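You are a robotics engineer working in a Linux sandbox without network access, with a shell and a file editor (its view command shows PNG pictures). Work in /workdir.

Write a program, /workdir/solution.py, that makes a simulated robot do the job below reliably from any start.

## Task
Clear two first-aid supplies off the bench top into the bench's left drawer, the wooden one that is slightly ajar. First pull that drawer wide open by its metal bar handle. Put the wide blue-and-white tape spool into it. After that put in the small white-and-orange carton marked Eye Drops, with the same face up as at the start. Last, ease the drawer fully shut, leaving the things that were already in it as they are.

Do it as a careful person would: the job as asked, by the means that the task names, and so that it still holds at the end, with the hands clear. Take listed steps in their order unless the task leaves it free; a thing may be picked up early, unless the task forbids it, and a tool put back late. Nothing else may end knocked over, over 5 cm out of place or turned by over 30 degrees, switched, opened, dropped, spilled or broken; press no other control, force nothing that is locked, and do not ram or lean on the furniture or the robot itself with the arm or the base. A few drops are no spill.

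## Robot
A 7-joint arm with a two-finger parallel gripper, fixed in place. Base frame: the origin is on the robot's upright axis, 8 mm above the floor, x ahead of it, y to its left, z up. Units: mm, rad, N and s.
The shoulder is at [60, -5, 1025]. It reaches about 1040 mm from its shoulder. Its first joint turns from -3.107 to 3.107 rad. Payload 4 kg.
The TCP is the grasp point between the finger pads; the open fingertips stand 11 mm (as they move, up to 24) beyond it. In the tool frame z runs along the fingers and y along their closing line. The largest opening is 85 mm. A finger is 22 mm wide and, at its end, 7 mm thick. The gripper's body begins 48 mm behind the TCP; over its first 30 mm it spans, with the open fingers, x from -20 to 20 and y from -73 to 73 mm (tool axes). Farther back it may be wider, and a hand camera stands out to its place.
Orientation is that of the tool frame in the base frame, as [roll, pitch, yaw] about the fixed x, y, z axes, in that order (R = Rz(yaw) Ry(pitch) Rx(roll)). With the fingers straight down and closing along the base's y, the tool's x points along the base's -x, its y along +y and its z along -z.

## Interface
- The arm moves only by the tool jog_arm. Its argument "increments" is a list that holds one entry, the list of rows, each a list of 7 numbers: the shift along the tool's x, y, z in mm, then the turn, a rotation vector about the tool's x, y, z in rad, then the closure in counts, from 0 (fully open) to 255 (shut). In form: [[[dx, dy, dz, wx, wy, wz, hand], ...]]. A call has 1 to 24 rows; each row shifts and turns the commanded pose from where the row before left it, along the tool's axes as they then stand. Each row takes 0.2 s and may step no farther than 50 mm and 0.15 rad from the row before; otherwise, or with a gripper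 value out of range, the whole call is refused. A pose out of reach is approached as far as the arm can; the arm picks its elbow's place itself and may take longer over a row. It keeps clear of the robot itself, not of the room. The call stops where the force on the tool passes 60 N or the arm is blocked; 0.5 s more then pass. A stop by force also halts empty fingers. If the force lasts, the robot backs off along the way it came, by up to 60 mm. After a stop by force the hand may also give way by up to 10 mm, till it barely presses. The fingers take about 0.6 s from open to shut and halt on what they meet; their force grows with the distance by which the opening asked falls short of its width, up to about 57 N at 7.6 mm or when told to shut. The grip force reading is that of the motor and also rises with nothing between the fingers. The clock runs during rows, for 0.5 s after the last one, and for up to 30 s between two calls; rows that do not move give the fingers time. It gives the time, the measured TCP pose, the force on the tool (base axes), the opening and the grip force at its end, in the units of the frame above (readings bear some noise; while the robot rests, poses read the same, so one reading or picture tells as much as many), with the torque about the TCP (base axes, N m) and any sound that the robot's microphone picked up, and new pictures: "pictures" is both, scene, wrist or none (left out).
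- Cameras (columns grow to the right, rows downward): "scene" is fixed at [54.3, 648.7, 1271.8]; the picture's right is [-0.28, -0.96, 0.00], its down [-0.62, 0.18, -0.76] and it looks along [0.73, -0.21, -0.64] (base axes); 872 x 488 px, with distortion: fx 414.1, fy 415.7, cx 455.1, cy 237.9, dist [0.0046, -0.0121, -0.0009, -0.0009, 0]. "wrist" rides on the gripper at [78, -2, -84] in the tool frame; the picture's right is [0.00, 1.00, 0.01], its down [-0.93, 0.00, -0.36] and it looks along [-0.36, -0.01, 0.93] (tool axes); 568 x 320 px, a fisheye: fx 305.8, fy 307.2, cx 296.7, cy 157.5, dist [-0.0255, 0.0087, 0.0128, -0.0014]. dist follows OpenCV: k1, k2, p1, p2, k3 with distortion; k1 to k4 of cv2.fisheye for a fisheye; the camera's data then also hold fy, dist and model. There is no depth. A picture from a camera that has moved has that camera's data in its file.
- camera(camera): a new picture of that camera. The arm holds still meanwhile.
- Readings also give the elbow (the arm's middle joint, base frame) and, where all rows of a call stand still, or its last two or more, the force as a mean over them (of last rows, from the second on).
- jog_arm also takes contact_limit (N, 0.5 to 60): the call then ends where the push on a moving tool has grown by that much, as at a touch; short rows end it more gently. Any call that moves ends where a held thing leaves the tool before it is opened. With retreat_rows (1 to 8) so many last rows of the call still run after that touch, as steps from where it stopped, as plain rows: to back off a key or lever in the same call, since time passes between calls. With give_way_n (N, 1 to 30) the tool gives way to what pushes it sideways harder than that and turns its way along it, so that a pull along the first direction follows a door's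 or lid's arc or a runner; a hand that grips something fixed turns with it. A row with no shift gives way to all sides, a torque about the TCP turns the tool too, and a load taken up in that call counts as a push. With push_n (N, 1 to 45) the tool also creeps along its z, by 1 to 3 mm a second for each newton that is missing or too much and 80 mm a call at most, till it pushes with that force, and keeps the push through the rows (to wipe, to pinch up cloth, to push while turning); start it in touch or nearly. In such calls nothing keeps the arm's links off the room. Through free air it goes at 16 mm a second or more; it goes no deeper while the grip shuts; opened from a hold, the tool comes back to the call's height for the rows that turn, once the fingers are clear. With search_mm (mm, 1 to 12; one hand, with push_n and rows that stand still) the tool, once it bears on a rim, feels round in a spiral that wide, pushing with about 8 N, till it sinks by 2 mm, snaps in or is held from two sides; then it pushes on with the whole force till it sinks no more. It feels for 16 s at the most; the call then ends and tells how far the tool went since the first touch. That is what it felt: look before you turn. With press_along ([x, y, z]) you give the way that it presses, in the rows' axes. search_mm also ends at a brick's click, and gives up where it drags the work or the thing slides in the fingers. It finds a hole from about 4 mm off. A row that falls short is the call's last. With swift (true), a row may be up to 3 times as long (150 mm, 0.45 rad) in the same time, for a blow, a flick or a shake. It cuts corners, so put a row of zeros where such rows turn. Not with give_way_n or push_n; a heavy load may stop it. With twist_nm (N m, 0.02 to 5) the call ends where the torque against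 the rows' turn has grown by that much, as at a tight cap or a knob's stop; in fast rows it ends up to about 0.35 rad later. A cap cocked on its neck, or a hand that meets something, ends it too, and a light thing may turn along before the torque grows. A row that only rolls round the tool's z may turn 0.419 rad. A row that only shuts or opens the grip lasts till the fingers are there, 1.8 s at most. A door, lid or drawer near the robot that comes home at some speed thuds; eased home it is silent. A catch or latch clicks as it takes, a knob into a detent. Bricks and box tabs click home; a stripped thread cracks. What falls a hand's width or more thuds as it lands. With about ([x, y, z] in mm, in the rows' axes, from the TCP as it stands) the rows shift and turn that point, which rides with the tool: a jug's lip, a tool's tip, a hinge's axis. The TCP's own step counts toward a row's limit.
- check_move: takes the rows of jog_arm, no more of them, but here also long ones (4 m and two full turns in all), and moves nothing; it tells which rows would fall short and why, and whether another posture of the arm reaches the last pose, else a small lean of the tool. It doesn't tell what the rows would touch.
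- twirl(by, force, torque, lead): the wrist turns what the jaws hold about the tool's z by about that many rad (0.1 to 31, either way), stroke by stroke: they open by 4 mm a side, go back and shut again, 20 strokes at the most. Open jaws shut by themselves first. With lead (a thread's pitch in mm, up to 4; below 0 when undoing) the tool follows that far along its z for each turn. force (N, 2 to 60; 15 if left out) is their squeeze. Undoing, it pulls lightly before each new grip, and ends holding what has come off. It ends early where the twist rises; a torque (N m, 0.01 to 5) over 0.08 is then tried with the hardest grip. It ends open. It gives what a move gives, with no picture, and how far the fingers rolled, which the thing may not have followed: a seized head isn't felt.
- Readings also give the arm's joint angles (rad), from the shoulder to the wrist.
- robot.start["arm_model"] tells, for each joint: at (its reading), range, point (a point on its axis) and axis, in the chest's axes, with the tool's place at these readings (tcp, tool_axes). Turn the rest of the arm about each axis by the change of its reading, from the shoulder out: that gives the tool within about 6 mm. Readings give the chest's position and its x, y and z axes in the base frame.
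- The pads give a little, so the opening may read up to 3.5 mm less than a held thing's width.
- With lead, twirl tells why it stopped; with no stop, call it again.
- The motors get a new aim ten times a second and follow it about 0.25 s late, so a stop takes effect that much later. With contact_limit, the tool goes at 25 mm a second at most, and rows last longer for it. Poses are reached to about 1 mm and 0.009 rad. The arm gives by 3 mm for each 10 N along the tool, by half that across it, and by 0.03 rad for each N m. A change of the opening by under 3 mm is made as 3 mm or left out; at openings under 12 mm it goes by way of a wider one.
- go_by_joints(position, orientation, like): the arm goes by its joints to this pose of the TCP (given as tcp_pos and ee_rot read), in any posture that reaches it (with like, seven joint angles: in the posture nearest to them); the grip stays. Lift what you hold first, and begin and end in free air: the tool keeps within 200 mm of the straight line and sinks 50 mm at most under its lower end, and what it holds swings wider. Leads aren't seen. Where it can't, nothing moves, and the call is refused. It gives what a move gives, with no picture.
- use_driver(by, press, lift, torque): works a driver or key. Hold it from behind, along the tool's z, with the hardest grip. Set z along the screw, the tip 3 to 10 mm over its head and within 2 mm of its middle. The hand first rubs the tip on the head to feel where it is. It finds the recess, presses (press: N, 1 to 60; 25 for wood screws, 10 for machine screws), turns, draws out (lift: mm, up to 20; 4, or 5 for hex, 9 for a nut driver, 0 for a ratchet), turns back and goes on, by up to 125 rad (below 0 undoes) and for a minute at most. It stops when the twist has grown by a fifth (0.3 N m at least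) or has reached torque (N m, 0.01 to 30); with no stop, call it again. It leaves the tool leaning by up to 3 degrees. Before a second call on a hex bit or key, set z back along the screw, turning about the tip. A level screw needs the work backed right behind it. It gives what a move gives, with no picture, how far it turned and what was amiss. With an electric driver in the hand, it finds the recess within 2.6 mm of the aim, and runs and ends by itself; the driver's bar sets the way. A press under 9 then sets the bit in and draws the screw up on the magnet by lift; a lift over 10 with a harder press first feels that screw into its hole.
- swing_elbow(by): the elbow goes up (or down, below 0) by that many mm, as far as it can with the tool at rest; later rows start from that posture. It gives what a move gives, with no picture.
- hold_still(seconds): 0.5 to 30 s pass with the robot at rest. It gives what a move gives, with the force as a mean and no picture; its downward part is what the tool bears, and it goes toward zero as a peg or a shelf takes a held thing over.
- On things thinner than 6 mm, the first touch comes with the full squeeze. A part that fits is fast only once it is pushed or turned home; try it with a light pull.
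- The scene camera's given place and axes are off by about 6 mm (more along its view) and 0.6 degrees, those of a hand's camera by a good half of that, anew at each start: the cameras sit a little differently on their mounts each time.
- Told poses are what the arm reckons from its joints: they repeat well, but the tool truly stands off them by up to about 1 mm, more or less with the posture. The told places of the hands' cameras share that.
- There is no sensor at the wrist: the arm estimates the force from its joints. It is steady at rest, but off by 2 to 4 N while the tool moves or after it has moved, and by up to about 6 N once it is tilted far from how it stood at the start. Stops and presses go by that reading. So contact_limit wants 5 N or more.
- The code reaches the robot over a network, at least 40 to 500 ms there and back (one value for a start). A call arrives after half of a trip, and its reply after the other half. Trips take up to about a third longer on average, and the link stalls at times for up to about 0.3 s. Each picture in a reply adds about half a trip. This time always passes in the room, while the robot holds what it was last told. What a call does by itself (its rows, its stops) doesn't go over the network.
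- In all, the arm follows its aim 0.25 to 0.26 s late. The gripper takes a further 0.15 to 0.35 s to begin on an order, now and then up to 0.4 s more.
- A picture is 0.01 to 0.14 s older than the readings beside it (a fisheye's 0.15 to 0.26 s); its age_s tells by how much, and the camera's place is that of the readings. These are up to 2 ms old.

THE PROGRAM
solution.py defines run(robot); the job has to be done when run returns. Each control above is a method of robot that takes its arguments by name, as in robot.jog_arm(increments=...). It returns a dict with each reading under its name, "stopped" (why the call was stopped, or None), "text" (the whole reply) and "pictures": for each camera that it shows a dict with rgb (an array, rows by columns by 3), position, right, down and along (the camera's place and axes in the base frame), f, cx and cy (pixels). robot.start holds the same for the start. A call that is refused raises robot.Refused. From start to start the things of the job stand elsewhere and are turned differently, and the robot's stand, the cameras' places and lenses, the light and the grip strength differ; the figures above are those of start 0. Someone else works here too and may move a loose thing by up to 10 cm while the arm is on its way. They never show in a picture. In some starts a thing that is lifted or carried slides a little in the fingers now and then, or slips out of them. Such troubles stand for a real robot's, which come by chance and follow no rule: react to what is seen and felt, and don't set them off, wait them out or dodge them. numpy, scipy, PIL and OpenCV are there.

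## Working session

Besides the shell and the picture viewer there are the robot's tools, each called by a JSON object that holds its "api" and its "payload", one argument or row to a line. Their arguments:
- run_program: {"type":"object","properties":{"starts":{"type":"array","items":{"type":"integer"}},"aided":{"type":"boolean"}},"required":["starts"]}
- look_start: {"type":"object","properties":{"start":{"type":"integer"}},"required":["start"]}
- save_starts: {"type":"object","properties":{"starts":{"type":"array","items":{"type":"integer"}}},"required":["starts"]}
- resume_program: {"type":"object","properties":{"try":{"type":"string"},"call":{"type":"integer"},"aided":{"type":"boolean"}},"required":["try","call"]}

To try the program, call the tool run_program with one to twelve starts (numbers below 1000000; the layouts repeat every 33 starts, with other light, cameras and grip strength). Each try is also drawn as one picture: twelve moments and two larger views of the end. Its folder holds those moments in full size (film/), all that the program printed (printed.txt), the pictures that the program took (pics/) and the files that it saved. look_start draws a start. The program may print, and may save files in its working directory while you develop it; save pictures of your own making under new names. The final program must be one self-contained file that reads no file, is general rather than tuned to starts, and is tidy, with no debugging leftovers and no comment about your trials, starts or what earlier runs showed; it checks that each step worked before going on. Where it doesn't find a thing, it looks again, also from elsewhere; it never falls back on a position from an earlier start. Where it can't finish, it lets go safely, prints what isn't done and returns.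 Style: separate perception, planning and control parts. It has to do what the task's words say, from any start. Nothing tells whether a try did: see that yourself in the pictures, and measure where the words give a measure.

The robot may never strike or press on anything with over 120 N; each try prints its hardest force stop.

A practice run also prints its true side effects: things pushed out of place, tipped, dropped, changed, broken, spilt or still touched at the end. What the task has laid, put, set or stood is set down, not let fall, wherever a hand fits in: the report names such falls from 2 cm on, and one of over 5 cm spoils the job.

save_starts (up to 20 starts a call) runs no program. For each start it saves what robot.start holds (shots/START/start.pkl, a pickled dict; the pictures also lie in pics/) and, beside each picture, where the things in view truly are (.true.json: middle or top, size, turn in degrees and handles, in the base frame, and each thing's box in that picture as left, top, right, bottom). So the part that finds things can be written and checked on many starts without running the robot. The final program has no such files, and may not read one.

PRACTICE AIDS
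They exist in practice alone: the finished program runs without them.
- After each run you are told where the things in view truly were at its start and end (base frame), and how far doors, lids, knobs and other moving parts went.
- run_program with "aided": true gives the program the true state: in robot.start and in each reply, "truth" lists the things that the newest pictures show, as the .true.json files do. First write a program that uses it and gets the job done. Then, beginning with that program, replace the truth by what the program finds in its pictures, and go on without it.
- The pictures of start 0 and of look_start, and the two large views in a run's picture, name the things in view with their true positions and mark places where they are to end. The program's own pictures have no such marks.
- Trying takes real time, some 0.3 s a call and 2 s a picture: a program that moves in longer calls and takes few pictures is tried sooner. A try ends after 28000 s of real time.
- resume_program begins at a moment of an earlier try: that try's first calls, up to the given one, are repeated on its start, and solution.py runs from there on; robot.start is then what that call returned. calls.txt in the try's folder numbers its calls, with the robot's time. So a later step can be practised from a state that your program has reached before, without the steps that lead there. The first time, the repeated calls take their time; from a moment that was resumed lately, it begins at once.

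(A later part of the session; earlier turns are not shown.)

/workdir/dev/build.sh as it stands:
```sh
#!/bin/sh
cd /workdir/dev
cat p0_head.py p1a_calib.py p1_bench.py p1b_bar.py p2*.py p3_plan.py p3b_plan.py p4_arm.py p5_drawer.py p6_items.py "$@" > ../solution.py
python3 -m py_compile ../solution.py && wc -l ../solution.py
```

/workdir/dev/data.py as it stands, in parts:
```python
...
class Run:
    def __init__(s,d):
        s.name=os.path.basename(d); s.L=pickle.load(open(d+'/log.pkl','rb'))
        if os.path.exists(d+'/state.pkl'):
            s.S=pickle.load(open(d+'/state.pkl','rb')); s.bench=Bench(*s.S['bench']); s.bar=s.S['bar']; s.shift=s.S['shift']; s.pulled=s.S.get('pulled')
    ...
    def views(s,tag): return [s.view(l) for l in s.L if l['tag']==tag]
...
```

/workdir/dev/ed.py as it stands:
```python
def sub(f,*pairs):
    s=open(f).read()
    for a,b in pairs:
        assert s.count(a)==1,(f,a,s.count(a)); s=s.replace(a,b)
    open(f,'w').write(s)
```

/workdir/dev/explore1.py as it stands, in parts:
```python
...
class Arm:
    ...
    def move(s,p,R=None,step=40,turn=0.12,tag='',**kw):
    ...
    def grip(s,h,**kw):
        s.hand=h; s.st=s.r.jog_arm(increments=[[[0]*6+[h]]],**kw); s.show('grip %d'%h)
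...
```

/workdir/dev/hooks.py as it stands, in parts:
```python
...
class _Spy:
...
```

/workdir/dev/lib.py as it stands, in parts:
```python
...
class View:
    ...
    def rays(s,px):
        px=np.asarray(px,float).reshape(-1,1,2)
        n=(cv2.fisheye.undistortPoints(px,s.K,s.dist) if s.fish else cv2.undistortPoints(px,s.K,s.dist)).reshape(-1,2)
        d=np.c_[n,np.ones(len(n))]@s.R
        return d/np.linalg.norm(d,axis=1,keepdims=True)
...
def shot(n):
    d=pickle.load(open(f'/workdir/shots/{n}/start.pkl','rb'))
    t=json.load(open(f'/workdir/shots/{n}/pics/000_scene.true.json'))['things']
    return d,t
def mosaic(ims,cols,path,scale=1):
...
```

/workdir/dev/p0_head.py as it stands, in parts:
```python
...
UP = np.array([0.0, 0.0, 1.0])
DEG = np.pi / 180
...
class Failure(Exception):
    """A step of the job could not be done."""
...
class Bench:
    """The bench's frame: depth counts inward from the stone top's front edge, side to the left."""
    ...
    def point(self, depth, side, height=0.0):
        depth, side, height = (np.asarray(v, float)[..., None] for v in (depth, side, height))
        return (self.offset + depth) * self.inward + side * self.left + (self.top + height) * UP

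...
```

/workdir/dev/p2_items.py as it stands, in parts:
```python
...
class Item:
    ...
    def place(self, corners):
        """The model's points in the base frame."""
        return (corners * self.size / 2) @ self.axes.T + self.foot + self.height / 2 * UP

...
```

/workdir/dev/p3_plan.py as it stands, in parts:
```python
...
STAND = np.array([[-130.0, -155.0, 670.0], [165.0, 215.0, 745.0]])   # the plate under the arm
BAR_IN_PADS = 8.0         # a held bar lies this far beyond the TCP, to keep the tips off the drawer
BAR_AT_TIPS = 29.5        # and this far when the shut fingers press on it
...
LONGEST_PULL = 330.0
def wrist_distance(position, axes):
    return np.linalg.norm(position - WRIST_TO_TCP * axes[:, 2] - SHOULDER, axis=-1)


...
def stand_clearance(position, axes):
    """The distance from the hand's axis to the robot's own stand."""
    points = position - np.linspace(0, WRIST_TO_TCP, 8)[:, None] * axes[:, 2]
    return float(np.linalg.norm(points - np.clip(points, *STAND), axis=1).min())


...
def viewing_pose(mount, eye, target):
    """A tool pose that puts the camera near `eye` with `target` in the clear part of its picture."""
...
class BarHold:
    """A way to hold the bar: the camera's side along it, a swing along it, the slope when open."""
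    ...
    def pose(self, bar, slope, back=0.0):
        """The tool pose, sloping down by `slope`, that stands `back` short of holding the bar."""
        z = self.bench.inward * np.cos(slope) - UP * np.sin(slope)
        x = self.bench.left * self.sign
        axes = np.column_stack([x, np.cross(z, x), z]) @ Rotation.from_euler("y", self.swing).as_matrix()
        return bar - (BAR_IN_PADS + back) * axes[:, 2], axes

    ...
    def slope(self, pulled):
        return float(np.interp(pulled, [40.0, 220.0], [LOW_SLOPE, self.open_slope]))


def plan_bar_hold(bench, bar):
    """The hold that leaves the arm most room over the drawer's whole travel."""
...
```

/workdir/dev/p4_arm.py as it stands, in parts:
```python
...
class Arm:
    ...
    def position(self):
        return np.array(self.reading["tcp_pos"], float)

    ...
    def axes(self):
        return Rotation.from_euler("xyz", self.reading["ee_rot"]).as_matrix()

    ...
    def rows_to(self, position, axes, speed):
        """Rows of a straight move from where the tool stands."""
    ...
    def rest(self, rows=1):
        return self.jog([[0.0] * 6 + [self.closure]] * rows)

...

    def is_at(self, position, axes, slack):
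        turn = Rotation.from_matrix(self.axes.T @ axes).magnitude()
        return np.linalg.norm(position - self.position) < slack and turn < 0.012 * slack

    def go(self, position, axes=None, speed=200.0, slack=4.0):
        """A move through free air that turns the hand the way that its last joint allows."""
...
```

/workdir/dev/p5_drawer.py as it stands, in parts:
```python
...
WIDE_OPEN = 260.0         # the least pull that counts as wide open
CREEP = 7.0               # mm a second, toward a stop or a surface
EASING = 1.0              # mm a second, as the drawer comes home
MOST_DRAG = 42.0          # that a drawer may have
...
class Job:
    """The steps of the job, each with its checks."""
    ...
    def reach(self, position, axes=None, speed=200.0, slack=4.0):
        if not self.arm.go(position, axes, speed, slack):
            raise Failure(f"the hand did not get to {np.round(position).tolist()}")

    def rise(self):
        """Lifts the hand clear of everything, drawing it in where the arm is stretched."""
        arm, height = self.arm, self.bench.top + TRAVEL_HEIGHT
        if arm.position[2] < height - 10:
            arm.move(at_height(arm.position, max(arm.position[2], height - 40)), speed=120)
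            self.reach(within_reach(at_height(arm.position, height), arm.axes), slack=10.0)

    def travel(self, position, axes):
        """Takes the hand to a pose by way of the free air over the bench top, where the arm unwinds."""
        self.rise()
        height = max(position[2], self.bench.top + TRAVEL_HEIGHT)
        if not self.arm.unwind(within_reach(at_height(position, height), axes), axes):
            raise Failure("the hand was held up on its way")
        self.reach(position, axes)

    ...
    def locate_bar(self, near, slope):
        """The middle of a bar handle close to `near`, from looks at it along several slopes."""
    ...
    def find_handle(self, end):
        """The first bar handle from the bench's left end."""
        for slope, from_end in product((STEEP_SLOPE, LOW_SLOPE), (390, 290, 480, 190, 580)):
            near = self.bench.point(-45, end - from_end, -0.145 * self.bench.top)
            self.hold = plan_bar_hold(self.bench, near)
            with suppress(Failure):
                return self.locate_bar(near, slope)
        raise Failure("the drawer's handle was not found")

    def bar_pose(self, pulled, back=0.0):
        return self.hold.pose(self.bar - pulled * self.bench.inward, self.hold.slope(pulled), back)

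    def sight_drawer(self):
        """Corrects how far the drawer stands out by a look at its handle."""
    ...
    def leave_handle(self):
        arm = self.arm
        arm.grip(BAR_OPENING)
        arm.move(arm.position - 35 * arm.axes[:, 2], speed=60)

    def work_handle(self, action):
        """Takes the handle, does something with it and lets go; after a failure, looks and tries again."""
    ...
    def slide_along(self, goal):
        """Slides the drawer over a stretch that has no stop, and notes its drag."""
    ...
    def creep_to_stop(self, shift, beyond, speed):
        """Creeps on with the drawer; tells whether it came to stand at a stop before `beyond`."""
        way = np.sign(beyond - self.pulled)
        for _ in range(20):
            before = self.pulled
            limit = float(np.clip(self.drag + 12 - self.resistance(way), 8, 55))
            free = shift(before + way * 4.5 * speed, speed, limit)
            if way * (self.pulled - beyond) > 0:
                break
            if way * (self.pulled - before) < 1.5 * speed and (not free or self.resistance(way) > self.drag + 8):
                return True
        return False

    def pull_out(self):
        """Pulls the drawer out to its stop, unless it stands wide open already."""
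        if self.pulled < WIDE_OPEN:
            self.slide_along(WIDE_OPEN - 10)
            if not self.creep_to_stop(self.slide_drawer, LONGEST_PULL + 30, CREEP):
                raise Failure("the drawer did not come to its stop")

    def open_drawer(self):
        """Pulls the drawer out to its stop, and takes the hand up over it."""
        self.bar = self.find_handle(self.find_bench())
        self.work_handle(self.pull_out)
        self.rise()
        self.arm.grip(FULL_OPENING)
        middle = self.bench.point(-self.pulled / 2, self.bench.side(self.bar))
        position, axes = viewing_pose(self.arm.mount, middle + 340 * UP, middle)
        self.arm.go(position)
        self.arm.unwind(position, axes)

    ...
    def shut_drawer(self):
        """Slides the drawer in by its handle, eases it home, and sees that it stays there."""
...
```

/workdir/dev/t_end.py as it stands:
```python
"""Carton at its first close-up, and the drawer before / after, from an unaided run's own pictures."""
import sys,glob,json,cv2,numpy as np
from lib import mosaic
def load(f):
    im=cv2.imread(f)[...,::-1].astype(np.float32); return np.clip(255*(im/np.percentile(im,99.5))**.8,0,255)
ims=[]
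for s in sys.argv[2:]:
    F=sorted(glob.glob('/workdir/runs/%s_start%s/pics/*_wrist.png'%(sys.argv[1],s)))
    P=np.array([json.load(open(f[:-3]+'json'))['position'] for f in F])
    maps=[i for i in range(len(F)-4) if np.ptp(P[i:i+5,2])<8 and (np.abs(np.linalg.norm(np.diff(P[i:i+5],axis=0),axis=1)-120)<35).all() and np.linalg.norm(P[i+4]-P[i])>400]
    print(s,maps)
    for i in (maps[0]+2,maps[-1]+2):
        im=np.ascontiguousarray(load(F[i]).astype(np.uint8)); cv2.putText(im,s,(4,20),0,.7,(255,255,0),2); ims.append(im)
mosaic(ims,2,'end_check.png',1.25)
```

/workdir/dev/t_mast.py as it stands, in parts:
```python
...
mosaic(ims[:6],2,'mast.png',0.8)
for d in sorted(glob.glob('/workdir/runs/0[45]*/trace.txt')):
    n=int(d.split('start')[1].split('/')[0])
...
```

View /workdir/pics/mast.png

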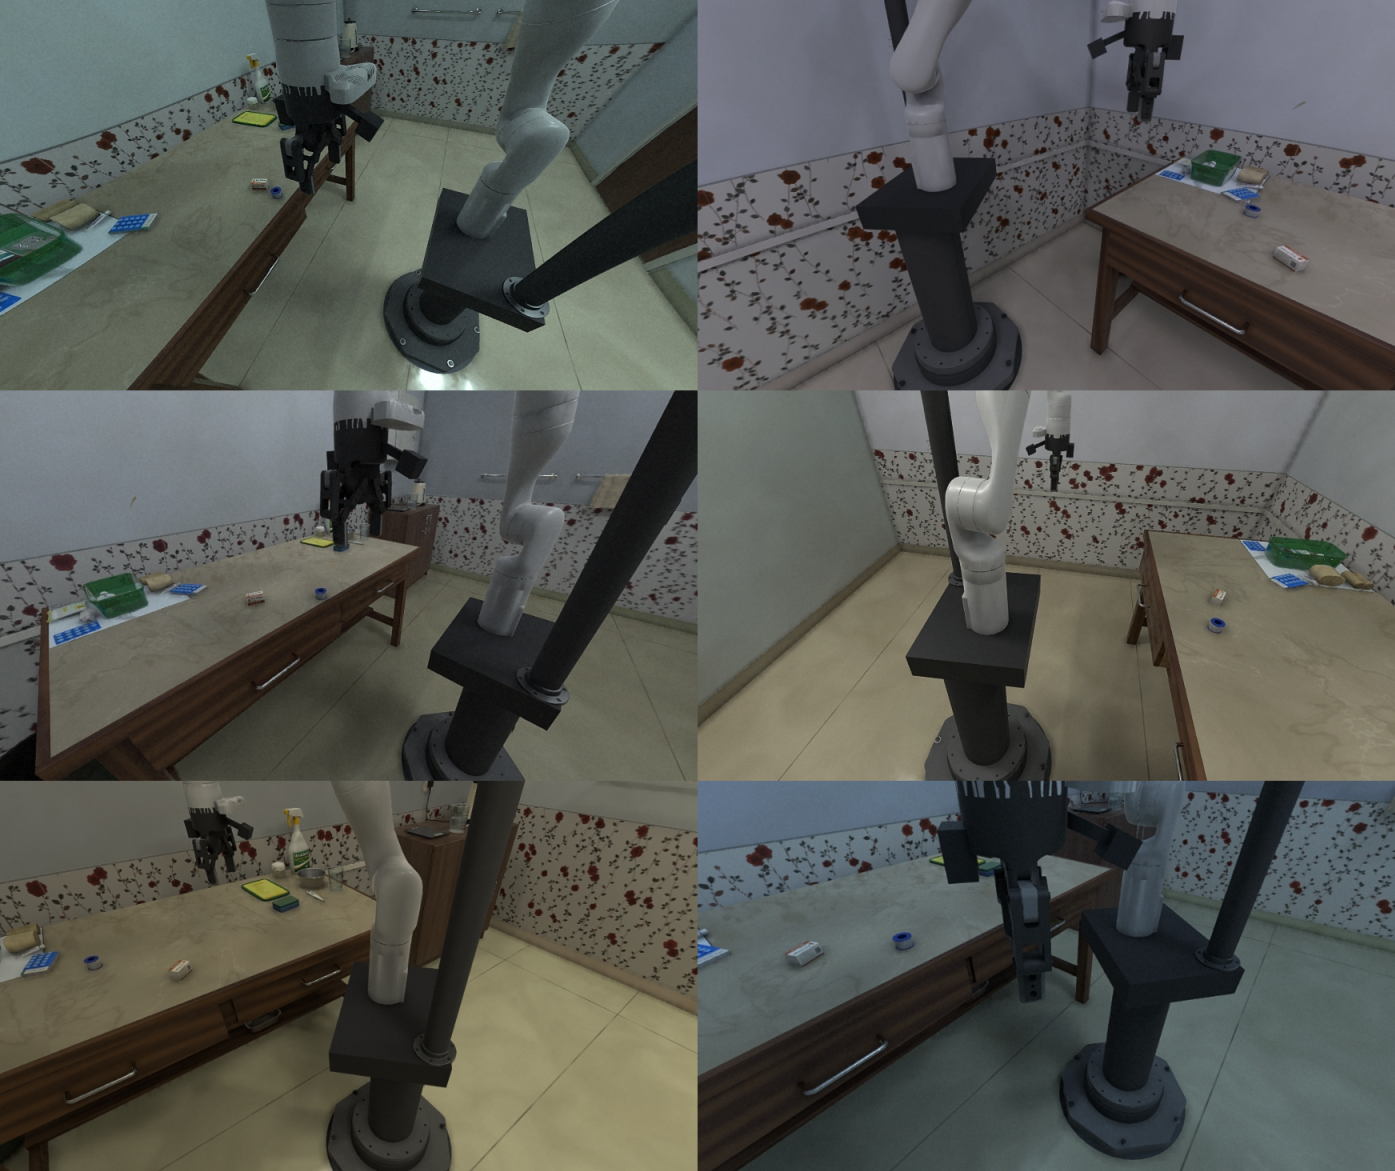

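```bash
cd /workdir/dev; cat > t_mast2.py <<'E'
from data import *
from lib import shot
import json
np.set_printoptions(suppress=True,precision=1,linewidth=200)
O=[];D=[]
for s,px in((4,(525,292)),(6,(543,683-390)),(11,(434,1047-781)),(12,(1218-697.6,960-781))):
    v=View(shot(s)[0]['pictures']['scene']); r=v.rays([np.array(px)/0.8])[0]; print(s,v.position+r*(750-v.position[2])/r[2])
for f in sorted(glob.glob('/workdir/runs/059_start122/pics/0[234]*_wrist.json')):
    j=json.load(open(f)); p=np.array(j['position']); a=np.array(j['along']); print(f[-14:],p,'looks at',p+a*(620-p[2])/a[2])
b=Bench(1.51,690.8,726.8)
for end in(300,340,380,420,460,500):
    near=b.point(-45,end-390,-0.145*b.top); h=plan_bar_hold(b,near); print(end,near,h.sign,h.swing/DEG,h.open_slope/DEG)
E
python3 t_mast2.py; cat > x_122b.py <<'E'


def run(robot):
    J=Job(robot); A=J.arm; J.bench=b=Bench(1.51,690.8,726.8)
    A.grip(36); A.move(A.position+90*b.inward,speed=10,contact_limit=30); A.move(A.position-45*A.axes[:,2],speed=25,contact_limit=15)
    A.move(A.position+[60,40,200],speed=60); A.grip(85)
    for side in(100,200):
        spot=b.point(-40,side)
        J.travel(*viewing_pose(A.mount,spot+200*UP-150*b.inward,spot-160*UP)); A.rest()
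        print([(t['name'],t['centre'],t['tilt']) for t in robot.camera(camera='wrist')['truth'] if 'tape' in t['name'] or 'bench drawer' in t['name']])
E
./build.sh x_122b.py
```

```text
4 [-59.8 162.6 750. ]
6 [-50.4 162.1 750. ]
11 [-49.6 178.  750. ]
12 [-36.9 195.7 750. ]
020_wrist.json [ 238.2  485.6 1149. ] looks at [287.9 543.6 620. ]
024_wrist.json [-216.7  681.1 1105.7] looks at [-205.9  716.   620. ]
029_wrist.json [-116.7  523.2  739.8] looks at [133.3 658.5 620. ]
033_wrist.json [ 15.1 547.9 697.5] looks at [176.8 635.4 620. ]
036_wrist.json [ 13.6 518.  645.8] looks at [181.7 634.7 620. ]
040_wrist.json [ 14.5 534.6 679.9] looks at [176.3 634.4 620. ]
300 [129.1 639.1 621.4] -1 -29.999999999999996 59.99999999999999
340 [ 89.1 641.6 621.4] 1 -29.999999999999996 59.99999999999999
380 [ 49.2 644.  621.4] 1 -29.999999999999996 59.99999999999999
420 [  9.3 646.4 621.4] 1 -29.999999999999996 59.99999999999999
460 [-30.6 648.9 621.4] 1 -29.999999999999996 59.99999999999999
500 [-70.6 651.3 621.4] 1 -29.999999999999996 59.99999999999999
1658 ../solution.py
```

{"api": "resume_program", "payload": {
  "try": "059_start122",
  "call": 71,
  "aided": true
}}

```text
start 122: the program crashed; ended at 220 s after 12 calls; force stops 0; side effects: spare tape was pushed out of place; picture: runs/061_start122/film.png
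truly, at the start (base frame, mm): left bench drawer middle [185.0, 846.0, 594.0], slid to 42.3 (shut 0.0, open 349.0); tape spool middle [61.0, 861.0, 740.0], turned -52.0 degrees; eye drop carton middle [205.0, 794.0, 740.0], turned -79.0 degrees
truly, at the end (base frame, mm): left bench drawer middle [172.0, 650.0, 594.0], slid to 238.4 (shut 0.0, open 349.0); tape spool middle [61.0, 861.0, 740.0], turned -52.0 degrees; left drawer of the bench top [176.0, 709.0, 565.0], turned -4.0 degrees; eye drop carton middle [205.0, 794.0, 740.0], turned -79.0 degrees; gauze roll middle [-65.0, 582.0, 579.0]; gauze roll middle [-58.0, 653.0, 578.0]; narrow tablet strip middle [63.0, 568.0, 567.0], turned 14.0 degrees; narrow tablet strip middle [22.0, 693.0, 567.0], turned -20.0 degrees; ear drop carton middle [166.0, 565.0, 579.0], turned 45.0 degrees; nose drop carton middle [161.0, 667.0, 579.0], turned -14.0 degrees; narrow tape spool middle [-21.0, 842.0, 572.0], turned 42.0 degrees; burn gel carton middle [170.0, 760.0, 579.0], turned -33.0 degrees; narrow tablet strip middle [83.0, 836.0, 567.0], turned 34.0 degrees; box of plasters middle [305.0, 584.0, 577.0], turned 8.0 degrees
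truly, parts that move: left bench drawer slides from 0 (shut) to 349 (open) mm: 42.3 at the start, 42.3 to 314.6 on the way, 238.4 at the end
Traceback (most recent call last):
  File "solution.py", line 1658, in run
    print([(t['name'],t['centre'],t['tilt']) for t in robot.camera(camera='wrist')['truth'] if 'tape' in t['name'] or 'bench drawer' in t['name']])
                                  ~^^^^^^^^
KeyError: 'tilt'
```

```bash
cd /workdir/dev; cp good_059.txt ../solution.py; python3 - <<'E'
import pickle
S=set()
for l in pickle.load(open('/workdir/runs/054_start89/log.pkl','rb')):
    for t in l['truth'] or []:
        if 'narrow tape' in t['name']: S.add((l['tag'],*t['centre'],t['yaw'],t['tilt']))
print(S)
E
python3 - <<'E'
from ed import sub
sub('p3_plan.py',("BAR_IN_PADS = 8.0 ","MAST = np.array([-52.0, 170.0])                                      # stands upright on that plate\nBAR_IN_PADS = 8.0 "),
('''to the robot's own stand."""''','''to the robot's own stand and its mast."""'''),
("    return float(np.linalg.norm(points - np.clip(points, *STAND), axis=1).min())\n",
'''    return min(np.linalg.norm(points - np.clip(points, *STAND), axis=1).min(),
               np.linalg.norm(points[:, :2] - MAST, axis=1).min() - 25.0)
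'''))
E
cat > t_holds.py <<'E'
from data import *
import re
np.set_printoptions(suppress=True,precision=0,linewidth=200)
seen={}
for f in sorted(glob.glob('/workdir/runs/0[345]*/trace.txt')):
    T=open(f).read(); n=int(f.split('start')[1].split('/')[0])
    m=re.findall(r'plan_bar_hold BarHold\(bench=Bench\(yaw=\(([-\d.e]+)\), offset=\(([\d.]+)\), top=\(([\d.]+)\)\), sign=(-?1), swing=([-\d.]+), open_slope=([\d.]+)',T)
    sf=f.replace('trace.txt','state.pkl')
    if not m or not os.path.exists(sf): continue
    bar=pickle.load(open(sf,'rb'))['bar']
    if bar is None: continue
    v=[float(x) for x in m[-1]]; b=Bench(*v[:3]); old=BarHold(b,int(v[3]),v[4],v[5]); new=plan_bar_hold(b,bar)
    def d(h):
        P=[h.pose(bar-p*b.inward,h.slope(p),k) for p,k in((-50,0),(0,70),(100,0),(200,0),(315,0),(315,35))]
        return '%+d/%.0f/%.0f'%(h.sign,h.swing/DEG,h.open_slope/DEG),'w%.0f-%.0f s%.0f'%(min(wrist_distance(*p) for p in P),max(wrist_distance(*p) for p in P),min(stand_clearance(*p) for p in P))
    e=seen.setdefault(n%33,({},{})); e[0].update([d(old)]); e[1].update([d(new)])
for k in sorted(seen): print(k,*['%s %s;'%i for i in seen[k][0].items()],'=>',*(['same'] if seen[k][0].keys()==seen[k][1].keys() else ['%s %s;'%i for i in seen[k][1].items()]))
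E
python3 t_holds.py
```

```text
{('map_drawer', -93.0, 667.0, 572.0, -32.0, 0), ('held', -28.0, 731.0, 572.0, 42.0, 0), ('map_drawer', -28.0, 731.0, 572.0, 42.0, 0), ('held', -93.0, 667.0, 572.0, -32.0, 0)}
0 +1/-10/55 w451-580 s180; +1/0/50 w396-536 s154; => +1/0/55 w392-537 s157;
1 +1/0/55 w573-653 s303; => same
2 +1/0/55 w351-532 s232; => +1/-10/55 w411-572 s259;
3 -1/-20/55 w417-595 s183; => same
4 +1/-10/55 w398-556 s128; => same
5 -1/10/55 w632-661 s390; => same
6 +1/0/55 w464-541 s231; => same
7 +1/0/50 w361-456 s221; => +1/-10/55 w407-500 s229;
8 +1/10/55 w568-606 s342; +1/0/55 w622-653 s378; => +1/0/55 w622-653 s378;
9 +1/0/55 w438-549 s278; => same
10 +1/0/55 w504-583 s235; => same
11 +1/10/55 w617-660 s363; +1/0/60 w672-696 s417; => +1/10/55 w615-656 s360;
12 +1/10/55 w593-627 s345; => +1/0/55 w652-678 s401;
13 +1/0/55 w496-563 s238; => same
14 +1/0/55 w442-538 s217; => same
15 +1/0/55 w422-515 s211; => same
16 +1/0/55 w448-557 s258; => same
17 +1/0/55 w605-638 s353; => same
18 +1/-10/55 w439-604 s249; => +1/0/55 w382-565 s226;
19 +1/10/55 w582-623 s336; => +1/0/55 w634-671 s381;
20 +1/-10/50 w412-577 s147; => +1/-10/55 w403-577 s168;
21 +1/0/55 w404-487 s305; => same
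22 +1/10/55 w610-645 s352; => same
23 -1/-30/60 w335-570 s64; => same
24 +1/0/55 w465-584 s212; => same
25 +1/-10/55 w442-594 s281; => +1/0/55 w382-552 s252;
26 +1/-10/55 w407-572 s219; => same
27 +1/0/55 w581-661 s376; => same
28 +1/0/55 w526-587 s292; => same
29 +1/-10/55 w399-528 s234; => same
30 +1/-10/55 w482-608 s147; +1/0/60 w419-567 s119; => +1/0/60 w419-567 s119; +1/0/55 w430-569 s109;
31 +1/0/55 w597-651 s347; => same
32 +1/0/55 w471-590 s224; => same
```

```bash
cd /workdir/dev; python3 - <<'E'
from ed import sub
sub('p5_drawer.py',('''        """The first bar handle from the bench's left end."""''','''        """The first bar handle from the bench's left end, last seen with the hold that suits its place."""'''),
('''            with suppress(Failure):
                return self.locate_bar(near, slope)
''','''            with suppress(Failure):
                bar = self.locate_bar(near, slope)
                guessed, self.hold = self.hold, plan_bar_hold(self.bench, bar)
                if self.hold == guessed:
                    return bar
                self.rise()
                return self.locate_bar(bar, slope)
'''))
sub('x_122b.py',("t['tilt']","t.get('tilt'),t.get('yaw')"),("for side in(100,200):","for side in(60,160):"),("spot=b.point(-40,side)","spot=b.point(40,side)"),("-150*b.inward","-260*b.inward"))
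E
./build.sh x_122b.py
```

```text
1665 ../solution.py
```

{"api": "resume_program", "payload": {
  "try": "059_start122",
  "call": 71,
  "aided": true
}}

```text
start 122: the program ran to its end; ended at 228 s after 18 calls; force stops 0; side effects: spare tape was pushed out of place; picture: runs/062_start122/film.png
truly, at the start (base frame, mm): left bench drawer middle [185.0, 846.0, 594.0], slid to 42.3 (shut 0.0, open 349.0); tape spool middle [61.0, 861.0, 740.0], turned -52.0 degrees; eye drop carton middle [205.0, 794.0, 740.0], turned -79.0 degrees
truly, at the end (base frame, mm): left bench drawer middle [172.0, 650.0, 594.0], slid to 238.7 (shut 0.0, open 349.0); tape spool middle [61.0, 861.0, 740.0], turned -52.0 degrees; left drawer of the bench top [176.0, 708.0, 565.0], turned -4.0 degrees; eye drop carton middle [205.0, 794.0, 740.0], turned -79.0 degrees; gauze roll middle [-65.0, 582.0, 579.0]; gauze roll middle [-58.0, 652.0, 578.0]; narrow tablet strip middle [63.0, 568.0, 567.0], turned 14.0 degrees; narrow tablet strip middle [22.0, 692.0, 567.0], turned -20.0 degrees; ear drop carton middle [166.0, 564.0, 579.0], turned 45.0 degrees; nose drop carton middle [161.0, 667.0, 579.0], turned -14.0 degrees; narrow tape spool middle [-21.0, 841.0, 572.0], turned 42.0 degrees
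truly, parts that move: left bench drawer slides from 0 (shut) to 349 (open) mm: 42.3 at the start, 42.3 to 314.6 on the way, 238.7 at the end
[('left bench drawer', [172.0, 650.0, 594.0], None, None), ('tape spool', [61.0, 861.0, 740.0], 0, -52.0), ('narrow tape spool', [-21.0, 841.0, 572.0], 0, 42.0)]
[('left bench drawer', [172.0, 650.0, 594.0], None, None), ('tape spool', [61.0, 861.0, 740.0], 0, -52.0), ('narrow tape spool', [-21.0, 841.0, 572.0], 0, 42.0)]
```

```bash
cd /workdir/dev; ./build.sh; python3 - <<'E'
from data import *
f=sorted(glob.glob('/workdir/runs/062_start122/pics/*wrist.png'))[-1]
r=Run('/workdir/runs/054_start89')
mosaic([cv2.imread(f)[...,::-1],r.views('map_drawer')[4].rgb],2,'spare.png',1.3)
E
python3 - <<'E'
from ed import sub
sub('t_end.py',("np.ptp(P[i:i+5,2])<8 and (np.abs(np.linalg.norm(np.diff(P[i:i+5],axis=0),axis=1)-120)<35).all() and np.linalg.norm(P[i+4]-P[i])>400","np.ptp(P[i:i+5,2])<12 and np.linalg.norm(P[i+4]-P[i])>300 and i>9"),
("for i in (maps[0]+2,maps[-1]+2):","for i in (maps[-1]+1,maps[-1]+2):"),("mosaic(ims,2,'end_check.png',1.25)","mosaic(ims,4,'end_check.png',0.85)"))
E
python3 t_end.py 059 118 119 120 121 123 124 125
```

```text
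1655 ../solution.py
118 [12, 23, 24, 35, 36]
119 [12, 24, 36]
120 [12, 24, 35, 36]
121 [13, 31, 32, 43, 44]
123 [12, 23, 24, 36]
124 [12, 24, 36]
125 [12, 24, 49, 50]
```

View /workdir/pics/spare.png

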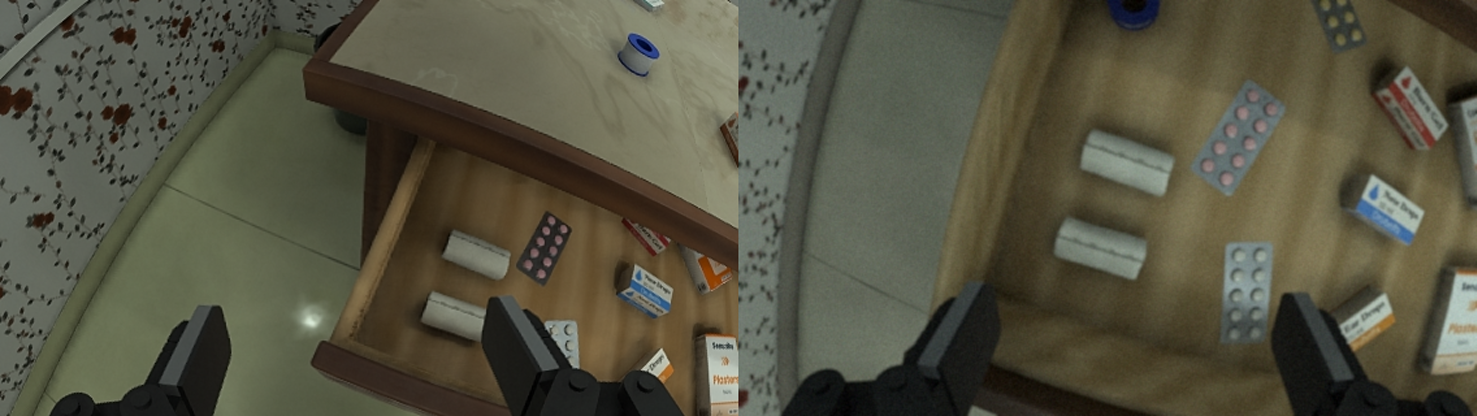

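View /workdir/pics/end_check.png

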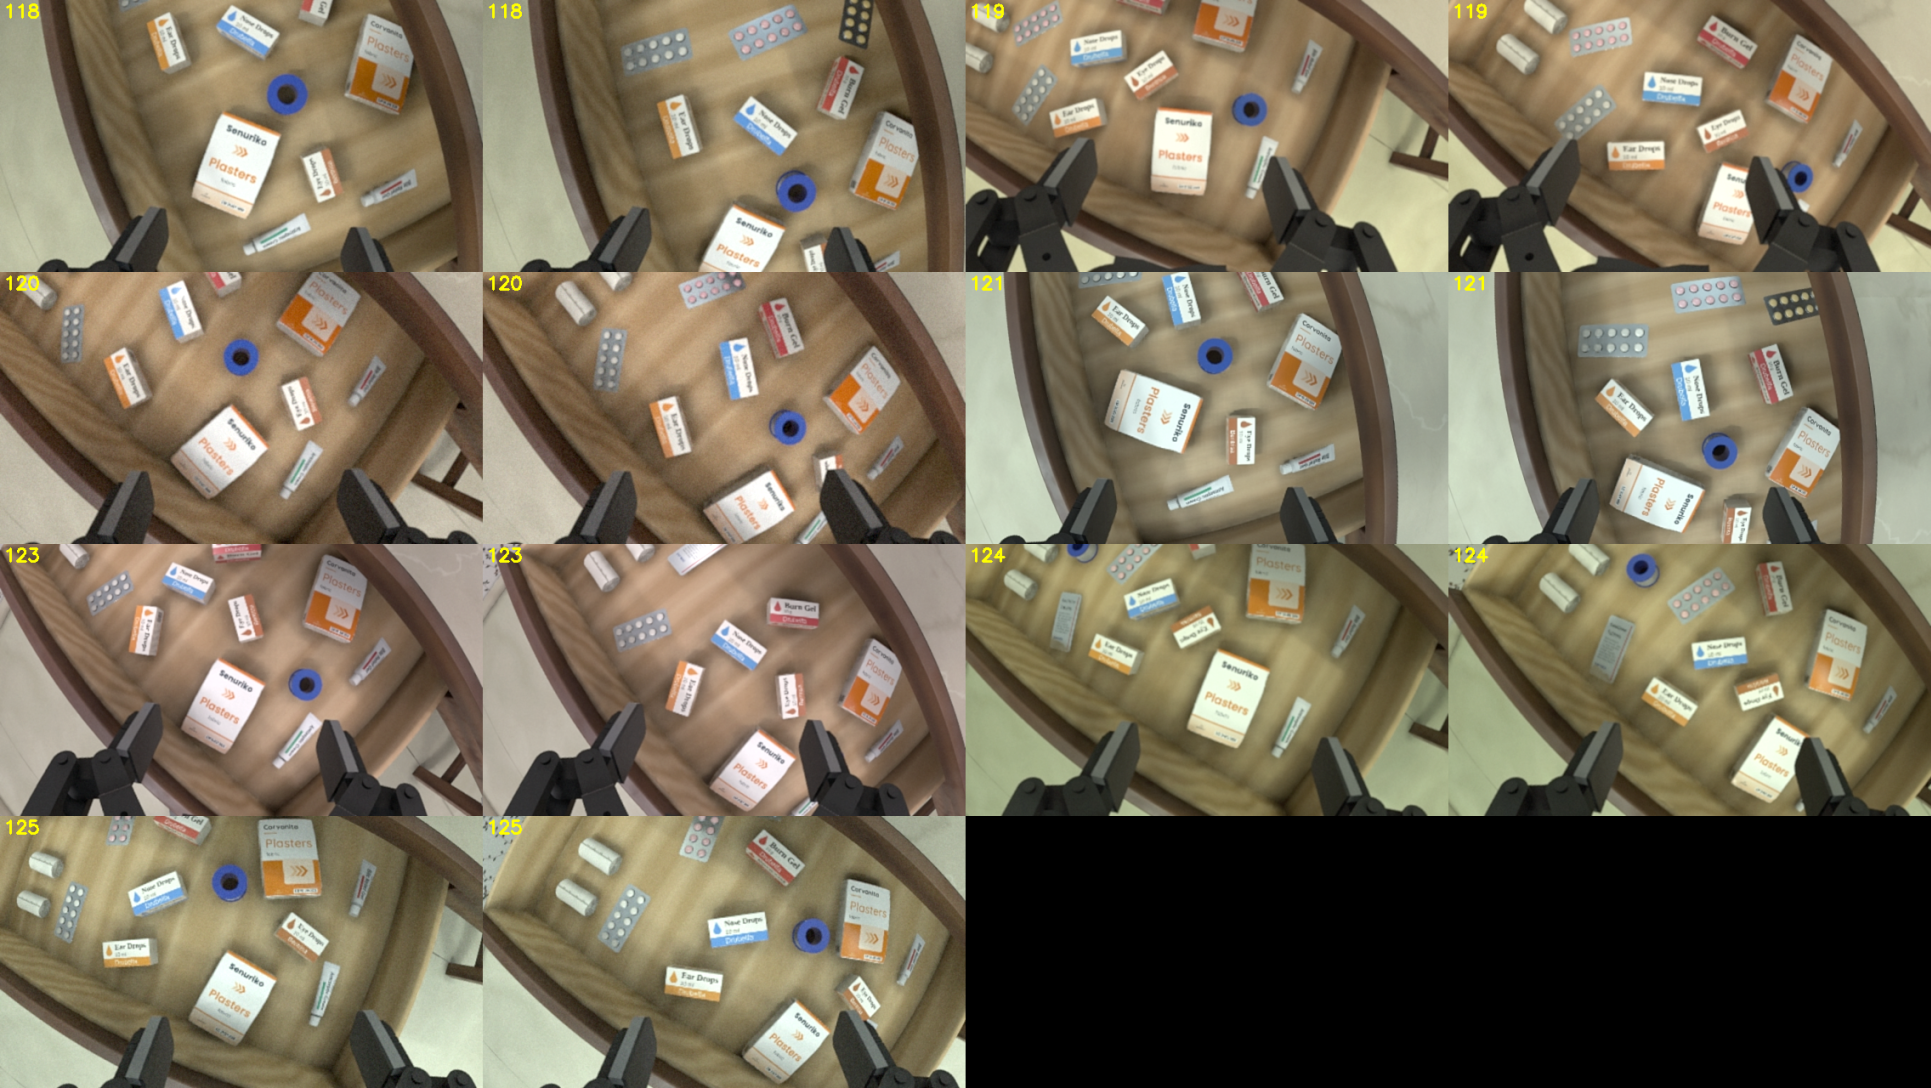

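```bash
cd /workdir/dev; python3 - <<'E'
from ed import sub
sub('p4_arm.py',('''    def is_at(self''','''    def can_reach(self, position, axes):
        """Whether a straight move would get there without the arm meeting the robot's body or its limits."""
        reply = self.robot.check_move(increments=[self.rows_to(position, axes, 200.0)])
        return not reply["text"].startswith("would fall short")

    def is_at(self'''))
s=open('p5_drawer.py').read(); a=s.index('    def pull_out'); b=s.index('    def open_drawer')
sub('p5_drawer.py',(s[a:b],'''    def pull_out(self):
        """Pulls the drawer out to its stop, or else as far as leaves the hand room to let go."""
        if self.pulled >= WIDE_OPEN:
            return
        self.slide_along(WIDE_OPEN - 10)
        for furthest in np.arange(LONGEST_PULL + 30, self.pulled, -15.0):
            if self.arm.can_reach(*self.bar_pose(furthest + CREEP * CREEP_TIME, back=35)):
                if not self.creep_to_stop(self.slide_drawer, furthest, CREEP) and furthest > LONGEST_PULL:
                    raise Failure("the drawer did not come to its stop")
                return

'''),("before + way * 4.5 * speed","before + way * CREEP_TIME * speed"),
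("EASING = 1.0 ","CREEP_TIME = 4.5          # seconds between two looks at how far the drawer has come\nEASING = 1.0 "),
('''        arm.move(arm.position - 35 * arm.axes[:, 2], speed=60)

    def work_handle''','''        self.reach(arm.position - 35 * arm.axes[:, 2], speed=60, slack=10.0)

    def work_handle'''))
E
cat > x_122c.py <<'E'


def run(robot):
    r=_Spy(robot); J=Job(r); A=J.arm; J.bench=b=Bench(1.51,690.8,726.8)
    J.hold=BarHold(b,1,-30*DEG,60*DEG); J.bar=A.position+BAR_IN_PADS*A.axes[:,2]; A.closure=255
    print(robot.check_move(increments=[A.rows_to(A.position-30*b.inward,A.axes,200)])['text'])
    J.pull_out(); print(J.pulled); J.leave_handle(); J.rise(); print('up',A.position)
    J.arm.grip(85); J.shut_drawer()
E
cat hooks.py x_122c.py > x_t.py; ./build.sh x_t.py
```

```text
1739 ../solution.py
```

{"api": "resume_program", "payload": {
  "try": "059_start122",
  "call": 37,
  "aided": true
}}

```text
start 122: the program crashed; ended at 84 s after 23 calls; force stops 0; side effects: none; picture: runs/063_start122/film.png
truly, at the start (base frame, mm): left bench drawer middle [185.0, 846.0, 594.0], slid to 42.3 (shut 0.0, open 349.0); tape spool middle [61.0, 861.0, 740.0], turned -52.0 degrees; eye drop carton middle [205.0, 794.0, 740.0], turned -79.0 degrees
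truly, at the end (base frame, mm): left bench drawer middle [168.0, 596.0, 594.0], slid to 292.4 (shut 0.0, open 349.0); tape spool middle [61.0, 861.0, 740.0], turned -52.0 degrees; left drawer of the bench top [172.0, 655.0, 565.0], turned -4.0 degrees; eye drop carton middle [205.0, 794.0, 740.0], turned -79.0 degrees; ear drop carton middle [163.0, 511.0, 579.0], turned 45.0 degrees; box of plasters middle [302.0, 530.0, 577.0], turned 8.0 degrees; nose drop carton middle [158.0, 613.0, 579.0], turned -14.0 degrees; gauze roll middle [-61.0, 599.0, 578.0]; narrow tablet strip middle [18.0, 639.0, 567.0], turned -20.0 degrees; antiseptic cream tube middle [413.0, 535.0, 571.0], turned -1.0 degrees; burn gel carton middle [166.0, 706.0, 579.0], turned -33.0 degrees; box of plasters middle [278.0, 702.0, 577.0], turned 32.0 degrees; tube cap middle [419.0, 654.0, 576.0], turned -8.0 degrees
truly, parts that move: left bench drawer slides from 0 (shut) to 349 (open) mm: 42.3 at the start, 42.3 to 292.4 on the way, 292.4 at the end
every row is in reach
250.31709654158496
Traceback (most recent call last):
  File "solution.py", line 1738, in run
    J.pull_out(); print(J.pulled); J.leave_handle(); J.rise(); print('up',A.position)
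                                                     ~~~~~~^^
  File "solution.py", line 1206, in rise
    self.reach(within_reach(at_height(arm.position, height), arm.axes), slack=10.0)
    ~~~~~~~~~~^^^^^^^^^^^^^^^^^^^^^^^^^^^^^^^^^^^^^^^^^^^^^^^^^^^^^^^^^^^^^^^^^^^^^
  File "solution.py", line 1199, in reach
    raise Failure(f"the hand did not get to {np.round(position).tolist()}")
<run_path>.Failure: the hand did not get to [130.0, 358.0, 857.0]
```

```bash
cd /workdir/dev; ./build.sh; cd ..; python3 -c "import solution"; awk 'length>120{print FNR": "length}' solution.py; grep -c "hooks\|truth\|pickle" solution.py; md5sum solution.py
```

```text
1665 ../solution.py
0
c172e32a7b8505ddd76ff62dc1c21a07  solution.py
```

{"api": "run_program", "payload": {
  "starts": [122,155,188,132,134,139,144,150,151,152,157,129]
}}

```text
start 122: the program ran to its end; ended at 422 s after 239 calls; force stops 0; side effects: none; picture: runs/064_start122/film.png
truly, at the start (base frame, mm): left bench drawer middle [185.0, 846.0, 594.0], slid to 42.3 (shut 0.0, open 349.0); tape spool middle [61.0, 861.0, 740.0], turned -52.0 degrees; eye drop carton middle [205.0, 794.0, 740.0], turned -79.0 degrees
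truly, at the end (base frame, mm): left bench drawer middle [188.0, 888.0, 594.0], slid to -0.0 (shut 0.0, open 349.0)
truly, parts that move: left bench drawer slides from 0 (shut) to 349 (open) mm: 42.3 at the start, -0 to 349.1 on the way, -0 at the end
The spool and the carton are in the drawer, and it is shut.

start 155: the program ran to its end; ended at 460 s after 333 calls; force stops 0; side effects: none; picture: runs/064_start155/film.png
truly, at the start (base frame, mm): left bench drawer middle [185.0, 846.0, 594.0], slid to 42.3 (shut 0.0, open 349.0); tape spool middle [61.0, 861.0, 740.0], turned -52.0 degrees; eye drop carton middle [205.0, 794.0, 740.0], turned -79.0 degrees
truly, at the end (base frame, mm): left bench drawer middle [188.0, 888.0, 594.0], slid to 0.0 (shut 0.0, open 349.0)
truly, parts that move: left bench drawer slides from 0 (shut) to 349 (open) mm: 42.3 at the start, -0 to 349.1 on the way, 0 at the end
Trying again: the item slipped out of the fingers.
Trying again: the carton is no longer where it was seen.
The spool and the carton are in the drawer, and it is shut.

start 188: the program ran to its end; ended at 361 s after 246 calls; force stops 0; side effects: none; picture: runs/064_start188/film.png
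truly, at the start (base frame, mm): left bench drawer middle [185.0, 846.0, 594.0], slid to 42.3 (shut 0.0, open 349.0); tape spool middle [61.0, 861.0, 740.0], turned -52.0 degrees; eye drop carton middle [205.0, 794.0, 740.0], turned -79.0 degrees
truly, at the end (base frame, mm): left bench drawer middle [188.0, 888.0, 594.0], slid to 0.0 (shut 0.0, open 349.0)
truly, parts that move: left bench drawer slides from 0 (shut) to 349 (open) mm: 42.3 at the start, -0 to 349.1 on the way, 0 at the end
The spool and the carton are in the drawer, and it is shut.

start 132: the program ran to its end; ended at 500 s after 277 calls; force stops 0; side effects: none; picture: runs/064_start132/film.png
truly, at the start (base frame, mm): left bench drawer middle [784.0, 359.0, 591.0], slid to 37.5 (shut 0.0, open 309.0); tape spool middle [717.0, 484.0, 734.0], turned -112.0 degrees; eye drop carton middle [781.0, 95.0, 736.0], turned -146.0 degrees
truly, at the end (base frame, mm): left bench drawer middle [822.0, 358.0, 591.0], slid to 0.0 (shut 0.0, open 309.0)
truly, parts that move: left bench drawer slides from 0 (shut) to 309 (open) mm: 37.5 at the start, 0 to 309.5 on the way, 0 at the end; right bench drawer slides from 0 (shut) to 309 (open) mm: 0 at the start, 0 to 0 on the way, 0 at the end
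Trying again: the carton is no longer where it was seen.
The spool and the carton are in the drawer, and it is shut.

start 134: the program ran to its end; ended at 406 s after 254 calls; force stops 0; side effects: none; picture: runs/064_start134/film.png
truly, at the start (base frame, mm): left bench drawer middle [866.0, -305.0, 617.0], slid to 42.6 (shut 0.0, open 351.0); tape spool middle [685.0, -298.0, 764.0], turned 102.0 degrees; eye drop carton middle [594.0, -491.0, 767.0], turned 41.0 degrees
truly, at the end (base frame, mm): left bench drawer middle [897.0, -334.0, 617.0], slid to 0.0 (shut 0.0, open 351.0)
truly, parts that move: left bench drawer slides from 0 (shut) to 351 (open) mm: 42.6 at the start, -0 to 351.4 on the way, 0 at the end; right bench drawer slides from 0 (shut) to 351 (open) mm: 0 at the start, 0 to 0 on the way, 0 at the end
The spool and the carton are in the drawer, and it is shut.

start 139: the program ran to its end; ended at 380 s after 248 calls; force stops 0; side effects: none; picture: runs/064_start139/film.png
truly, at the start (base frame, mm): left bench drawer middle [414.0, -650.0, 604.0], slid to 42.2 (shut 0.0, open 348.0); tape spool middle [425.0, -764.0, 748.0], turned 141.0 degrees; eye drop carton middle [362.0, -732.0, 750.0], turned 9.0 degrees
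truly, at the end (base frame, mm): left bench drawer middle [416.0, -693.0, 604.0], slid to 0.0 (shut 0.0, open 348.0)
truly, parts that move: left bench drawer slides from 0 (shut) to 348 (open) mm: 42.2 at the start, -0 to 348.1 on the way, 0 at the end
The spool and the carton are in the drawer, and it is shut.

start 144: the program ran to its end; ended at 396 s after 266 calls; force stops 0; side effects: none; picture: runs/064_start144/film.png
truly, at the start (base frame, mm): left bench drawer middle [851.0, 31.0, 584.0], slid to 41.5 (shut 0.0, open 342.0); tape spool middle [632.0, -78.0, 726.0], turned -73.0 degrees; eye drop carton middle [841.0, -58.0, 728.0], turned 64.0 degrees; right bench drawer middle [357.0, -451.0, 584.0], slid to 0.0 (shut 0.0, open 342.0)
truly, at the end (base frame, mm): left bench drawer middle [878.0, 0.0, 584.0], slid to 0.0 (shut 0.0, open 342.0)
truly, parts that move: left bench drawer slides from 0 (shut) to 342 (open) mm: 41.5 at the start, -0 to 342 on the way, 0 at the end; right bench drawer slides from 0 (shut) to 342 (open) mm: 0 at the start, 0 to 0 on the way, 0 at the end
The spool and the carton are in the drawer, and it is shut.

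start 150: the program ran to its end; ended at 365 s after 253 calls; force stops 0; side effects: none; picture: runs/064_start150/film.png
truly, at the start (base frame, mm): left bench drawer middle [356.0, -779.0, 544.0], slid to 37.3 (shut 0.0, open 308.0); tape spool middle [444.0, -707.0, 673.0], turned -119.0 degrees; eye drop carton middle [76.0, -751.0, 674.0], turned 54.0 degrees
truly, at the end (base frame, mm): left bench drawer middle [354.0, -816.0, 544.0], slid to 0.0 (shut 0.0, open 308.0)
truly, parts that move: left bench drawer slides from 0 (shut) to 308 (open) mm: 37.3 at the start, -0 to 307.6 on the way, 0 at the end; right bench drawer slides from 0 (shut) to 308 (open) mm: 0 at the start, 0 to 0 on the way, 0 at the end
The spool and the carton are in the drawer, and it is shut.

start 151: the program ran to its end; ended at 362 s after 261 calls; force stops 0; side effects: none; picture: runs/064_start151/film.png
truly, at the start (base frame, mm): left bench drawer middle [895.0, 83.0, 589.0], slid to 42.7 (shut 0.0, open 353.0); tape spool middle [747.0, -225.0, 729.0], turned -93.0 degrees; eye drop carton middle [633.0, -123.0, 731.0], turned 51.0 degrees
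truly, at the end (base frame, mm): left bench drawer middle [927.0, 55.0, 589.0], slid to 0.0 (shut 0.0, open 353.0)
truly, parts that move: left bench drawer slides from 0 (shut) to 353 (open) mm: 42.7 at the start, -0 to 352.5 on the way, 0 at the end; right bench drawer slides from 0 (shut) to 353 (open) mm: 0 at the start, 0 to 0 on the way, 0 at the end
The spool and the carton are in the drawer, and it is shut.

start 152: the program ran to its end; ended at 442 s after 256 calls; force stops 0; side effects: none; picture: runs/064_start152/film.png
truly, at the start (base frame, mm): left bench drawer middle [806.0, -284.0, 511.0], slid to 37.3 (shut 0.0, open 308.0); tape spool middle [747.0, -161.0, 634.0], turned 96.0 degrees; eye drop carton middle [768.0, -283.0, 635.0], turned -84.0 degrees
truly, at the end (base frame, mm): left bench drawer middle [834.0, -309.0, 511.0], slid to 0.0 (shut 0.0, open 308.0)
truly, parts that move: left bench drawer slides from 0 (shut) to 308 (open) mm: 37.3 at the start, -0 to 307.6 on the way, 0 at the end
The spool and the carton are in the drawer, and it is shut.

start 157: the program ran to its end; ended at 401 s after 252 calls; force stops 0; side effects: none; picture: runs/064_start157/film.png
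truly, at the start (base frame, mm): left bench drawer middle [866.0, -280.0, 616.0], slid to 38.2 (shut 0.0, open 315.0); tape spool middle [692.0, -485.0, 763.0], turned 7.0 degrees; eye drop carton middle [762.0, -297.0, 764.0], turned 95.0 degrees
truly, at the end (base frame, mm): left bench drawer middle [893.0, -307.0, 616.0], slid to 0.0 (shut 0.0, open 315.0)
truly, parts that move: left bench drawer slides from 0 (shut) to 315 (open) mm: 38.2 at the start, -0 to 315.2 on the way, 0 at the end; right bench drawer slides from 0 (shut) to 315 (open) mm: 0 at the start, 0 to 0 on the way, 0 at the end
The spool and the carton are in the drawer, and it is shut.

start 129: the program ran to its end; ended at 441 s after 241 calls; force stops 0; side effects: none; picture: runs/064_start129/film.png
truly, at the start (base frame, mm): left bench drawer middle [378.0, 726.0, 519.0], slid to 37.5 (shut 0.0, open 309.0); tape spool middle [480.0, 640.0, 644.0], turned 37.0 degrees; eye drop carton middle [410.0, 628.0, 646.0], turned 35.0 degrees
truly, at the end (base frame, mm): left bench drawer middle [408.0, 749.0, 519.0], slid to 0.0 (shut 0.0, open 309.0)
truly, parts that move: left bench drawer slides from 0 (shut) to 309 (open) mm: 37.5 at the start, -0 to 309.3 on the way, 0 at the end; right bench drawer slides from 0 (shut) to 309 (open) mm: 0 at the start, 0 to 0 on the way, 0 at the end
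The spool and the carton are in the drawer, and it is shut.
```

```bash
cd /workdir/dev; cp ../solution.py good_064.txt; sed -i 's/for i in (maps\[-1\]+1,maps\[-1\]+2):/for i in (maps[-1]+1,):/' t_end.py; python3 t_end.py 064 122 155 188 132 134 139 144 150 151 152 157 129 >/dev/null
```

```text
(no output)
```

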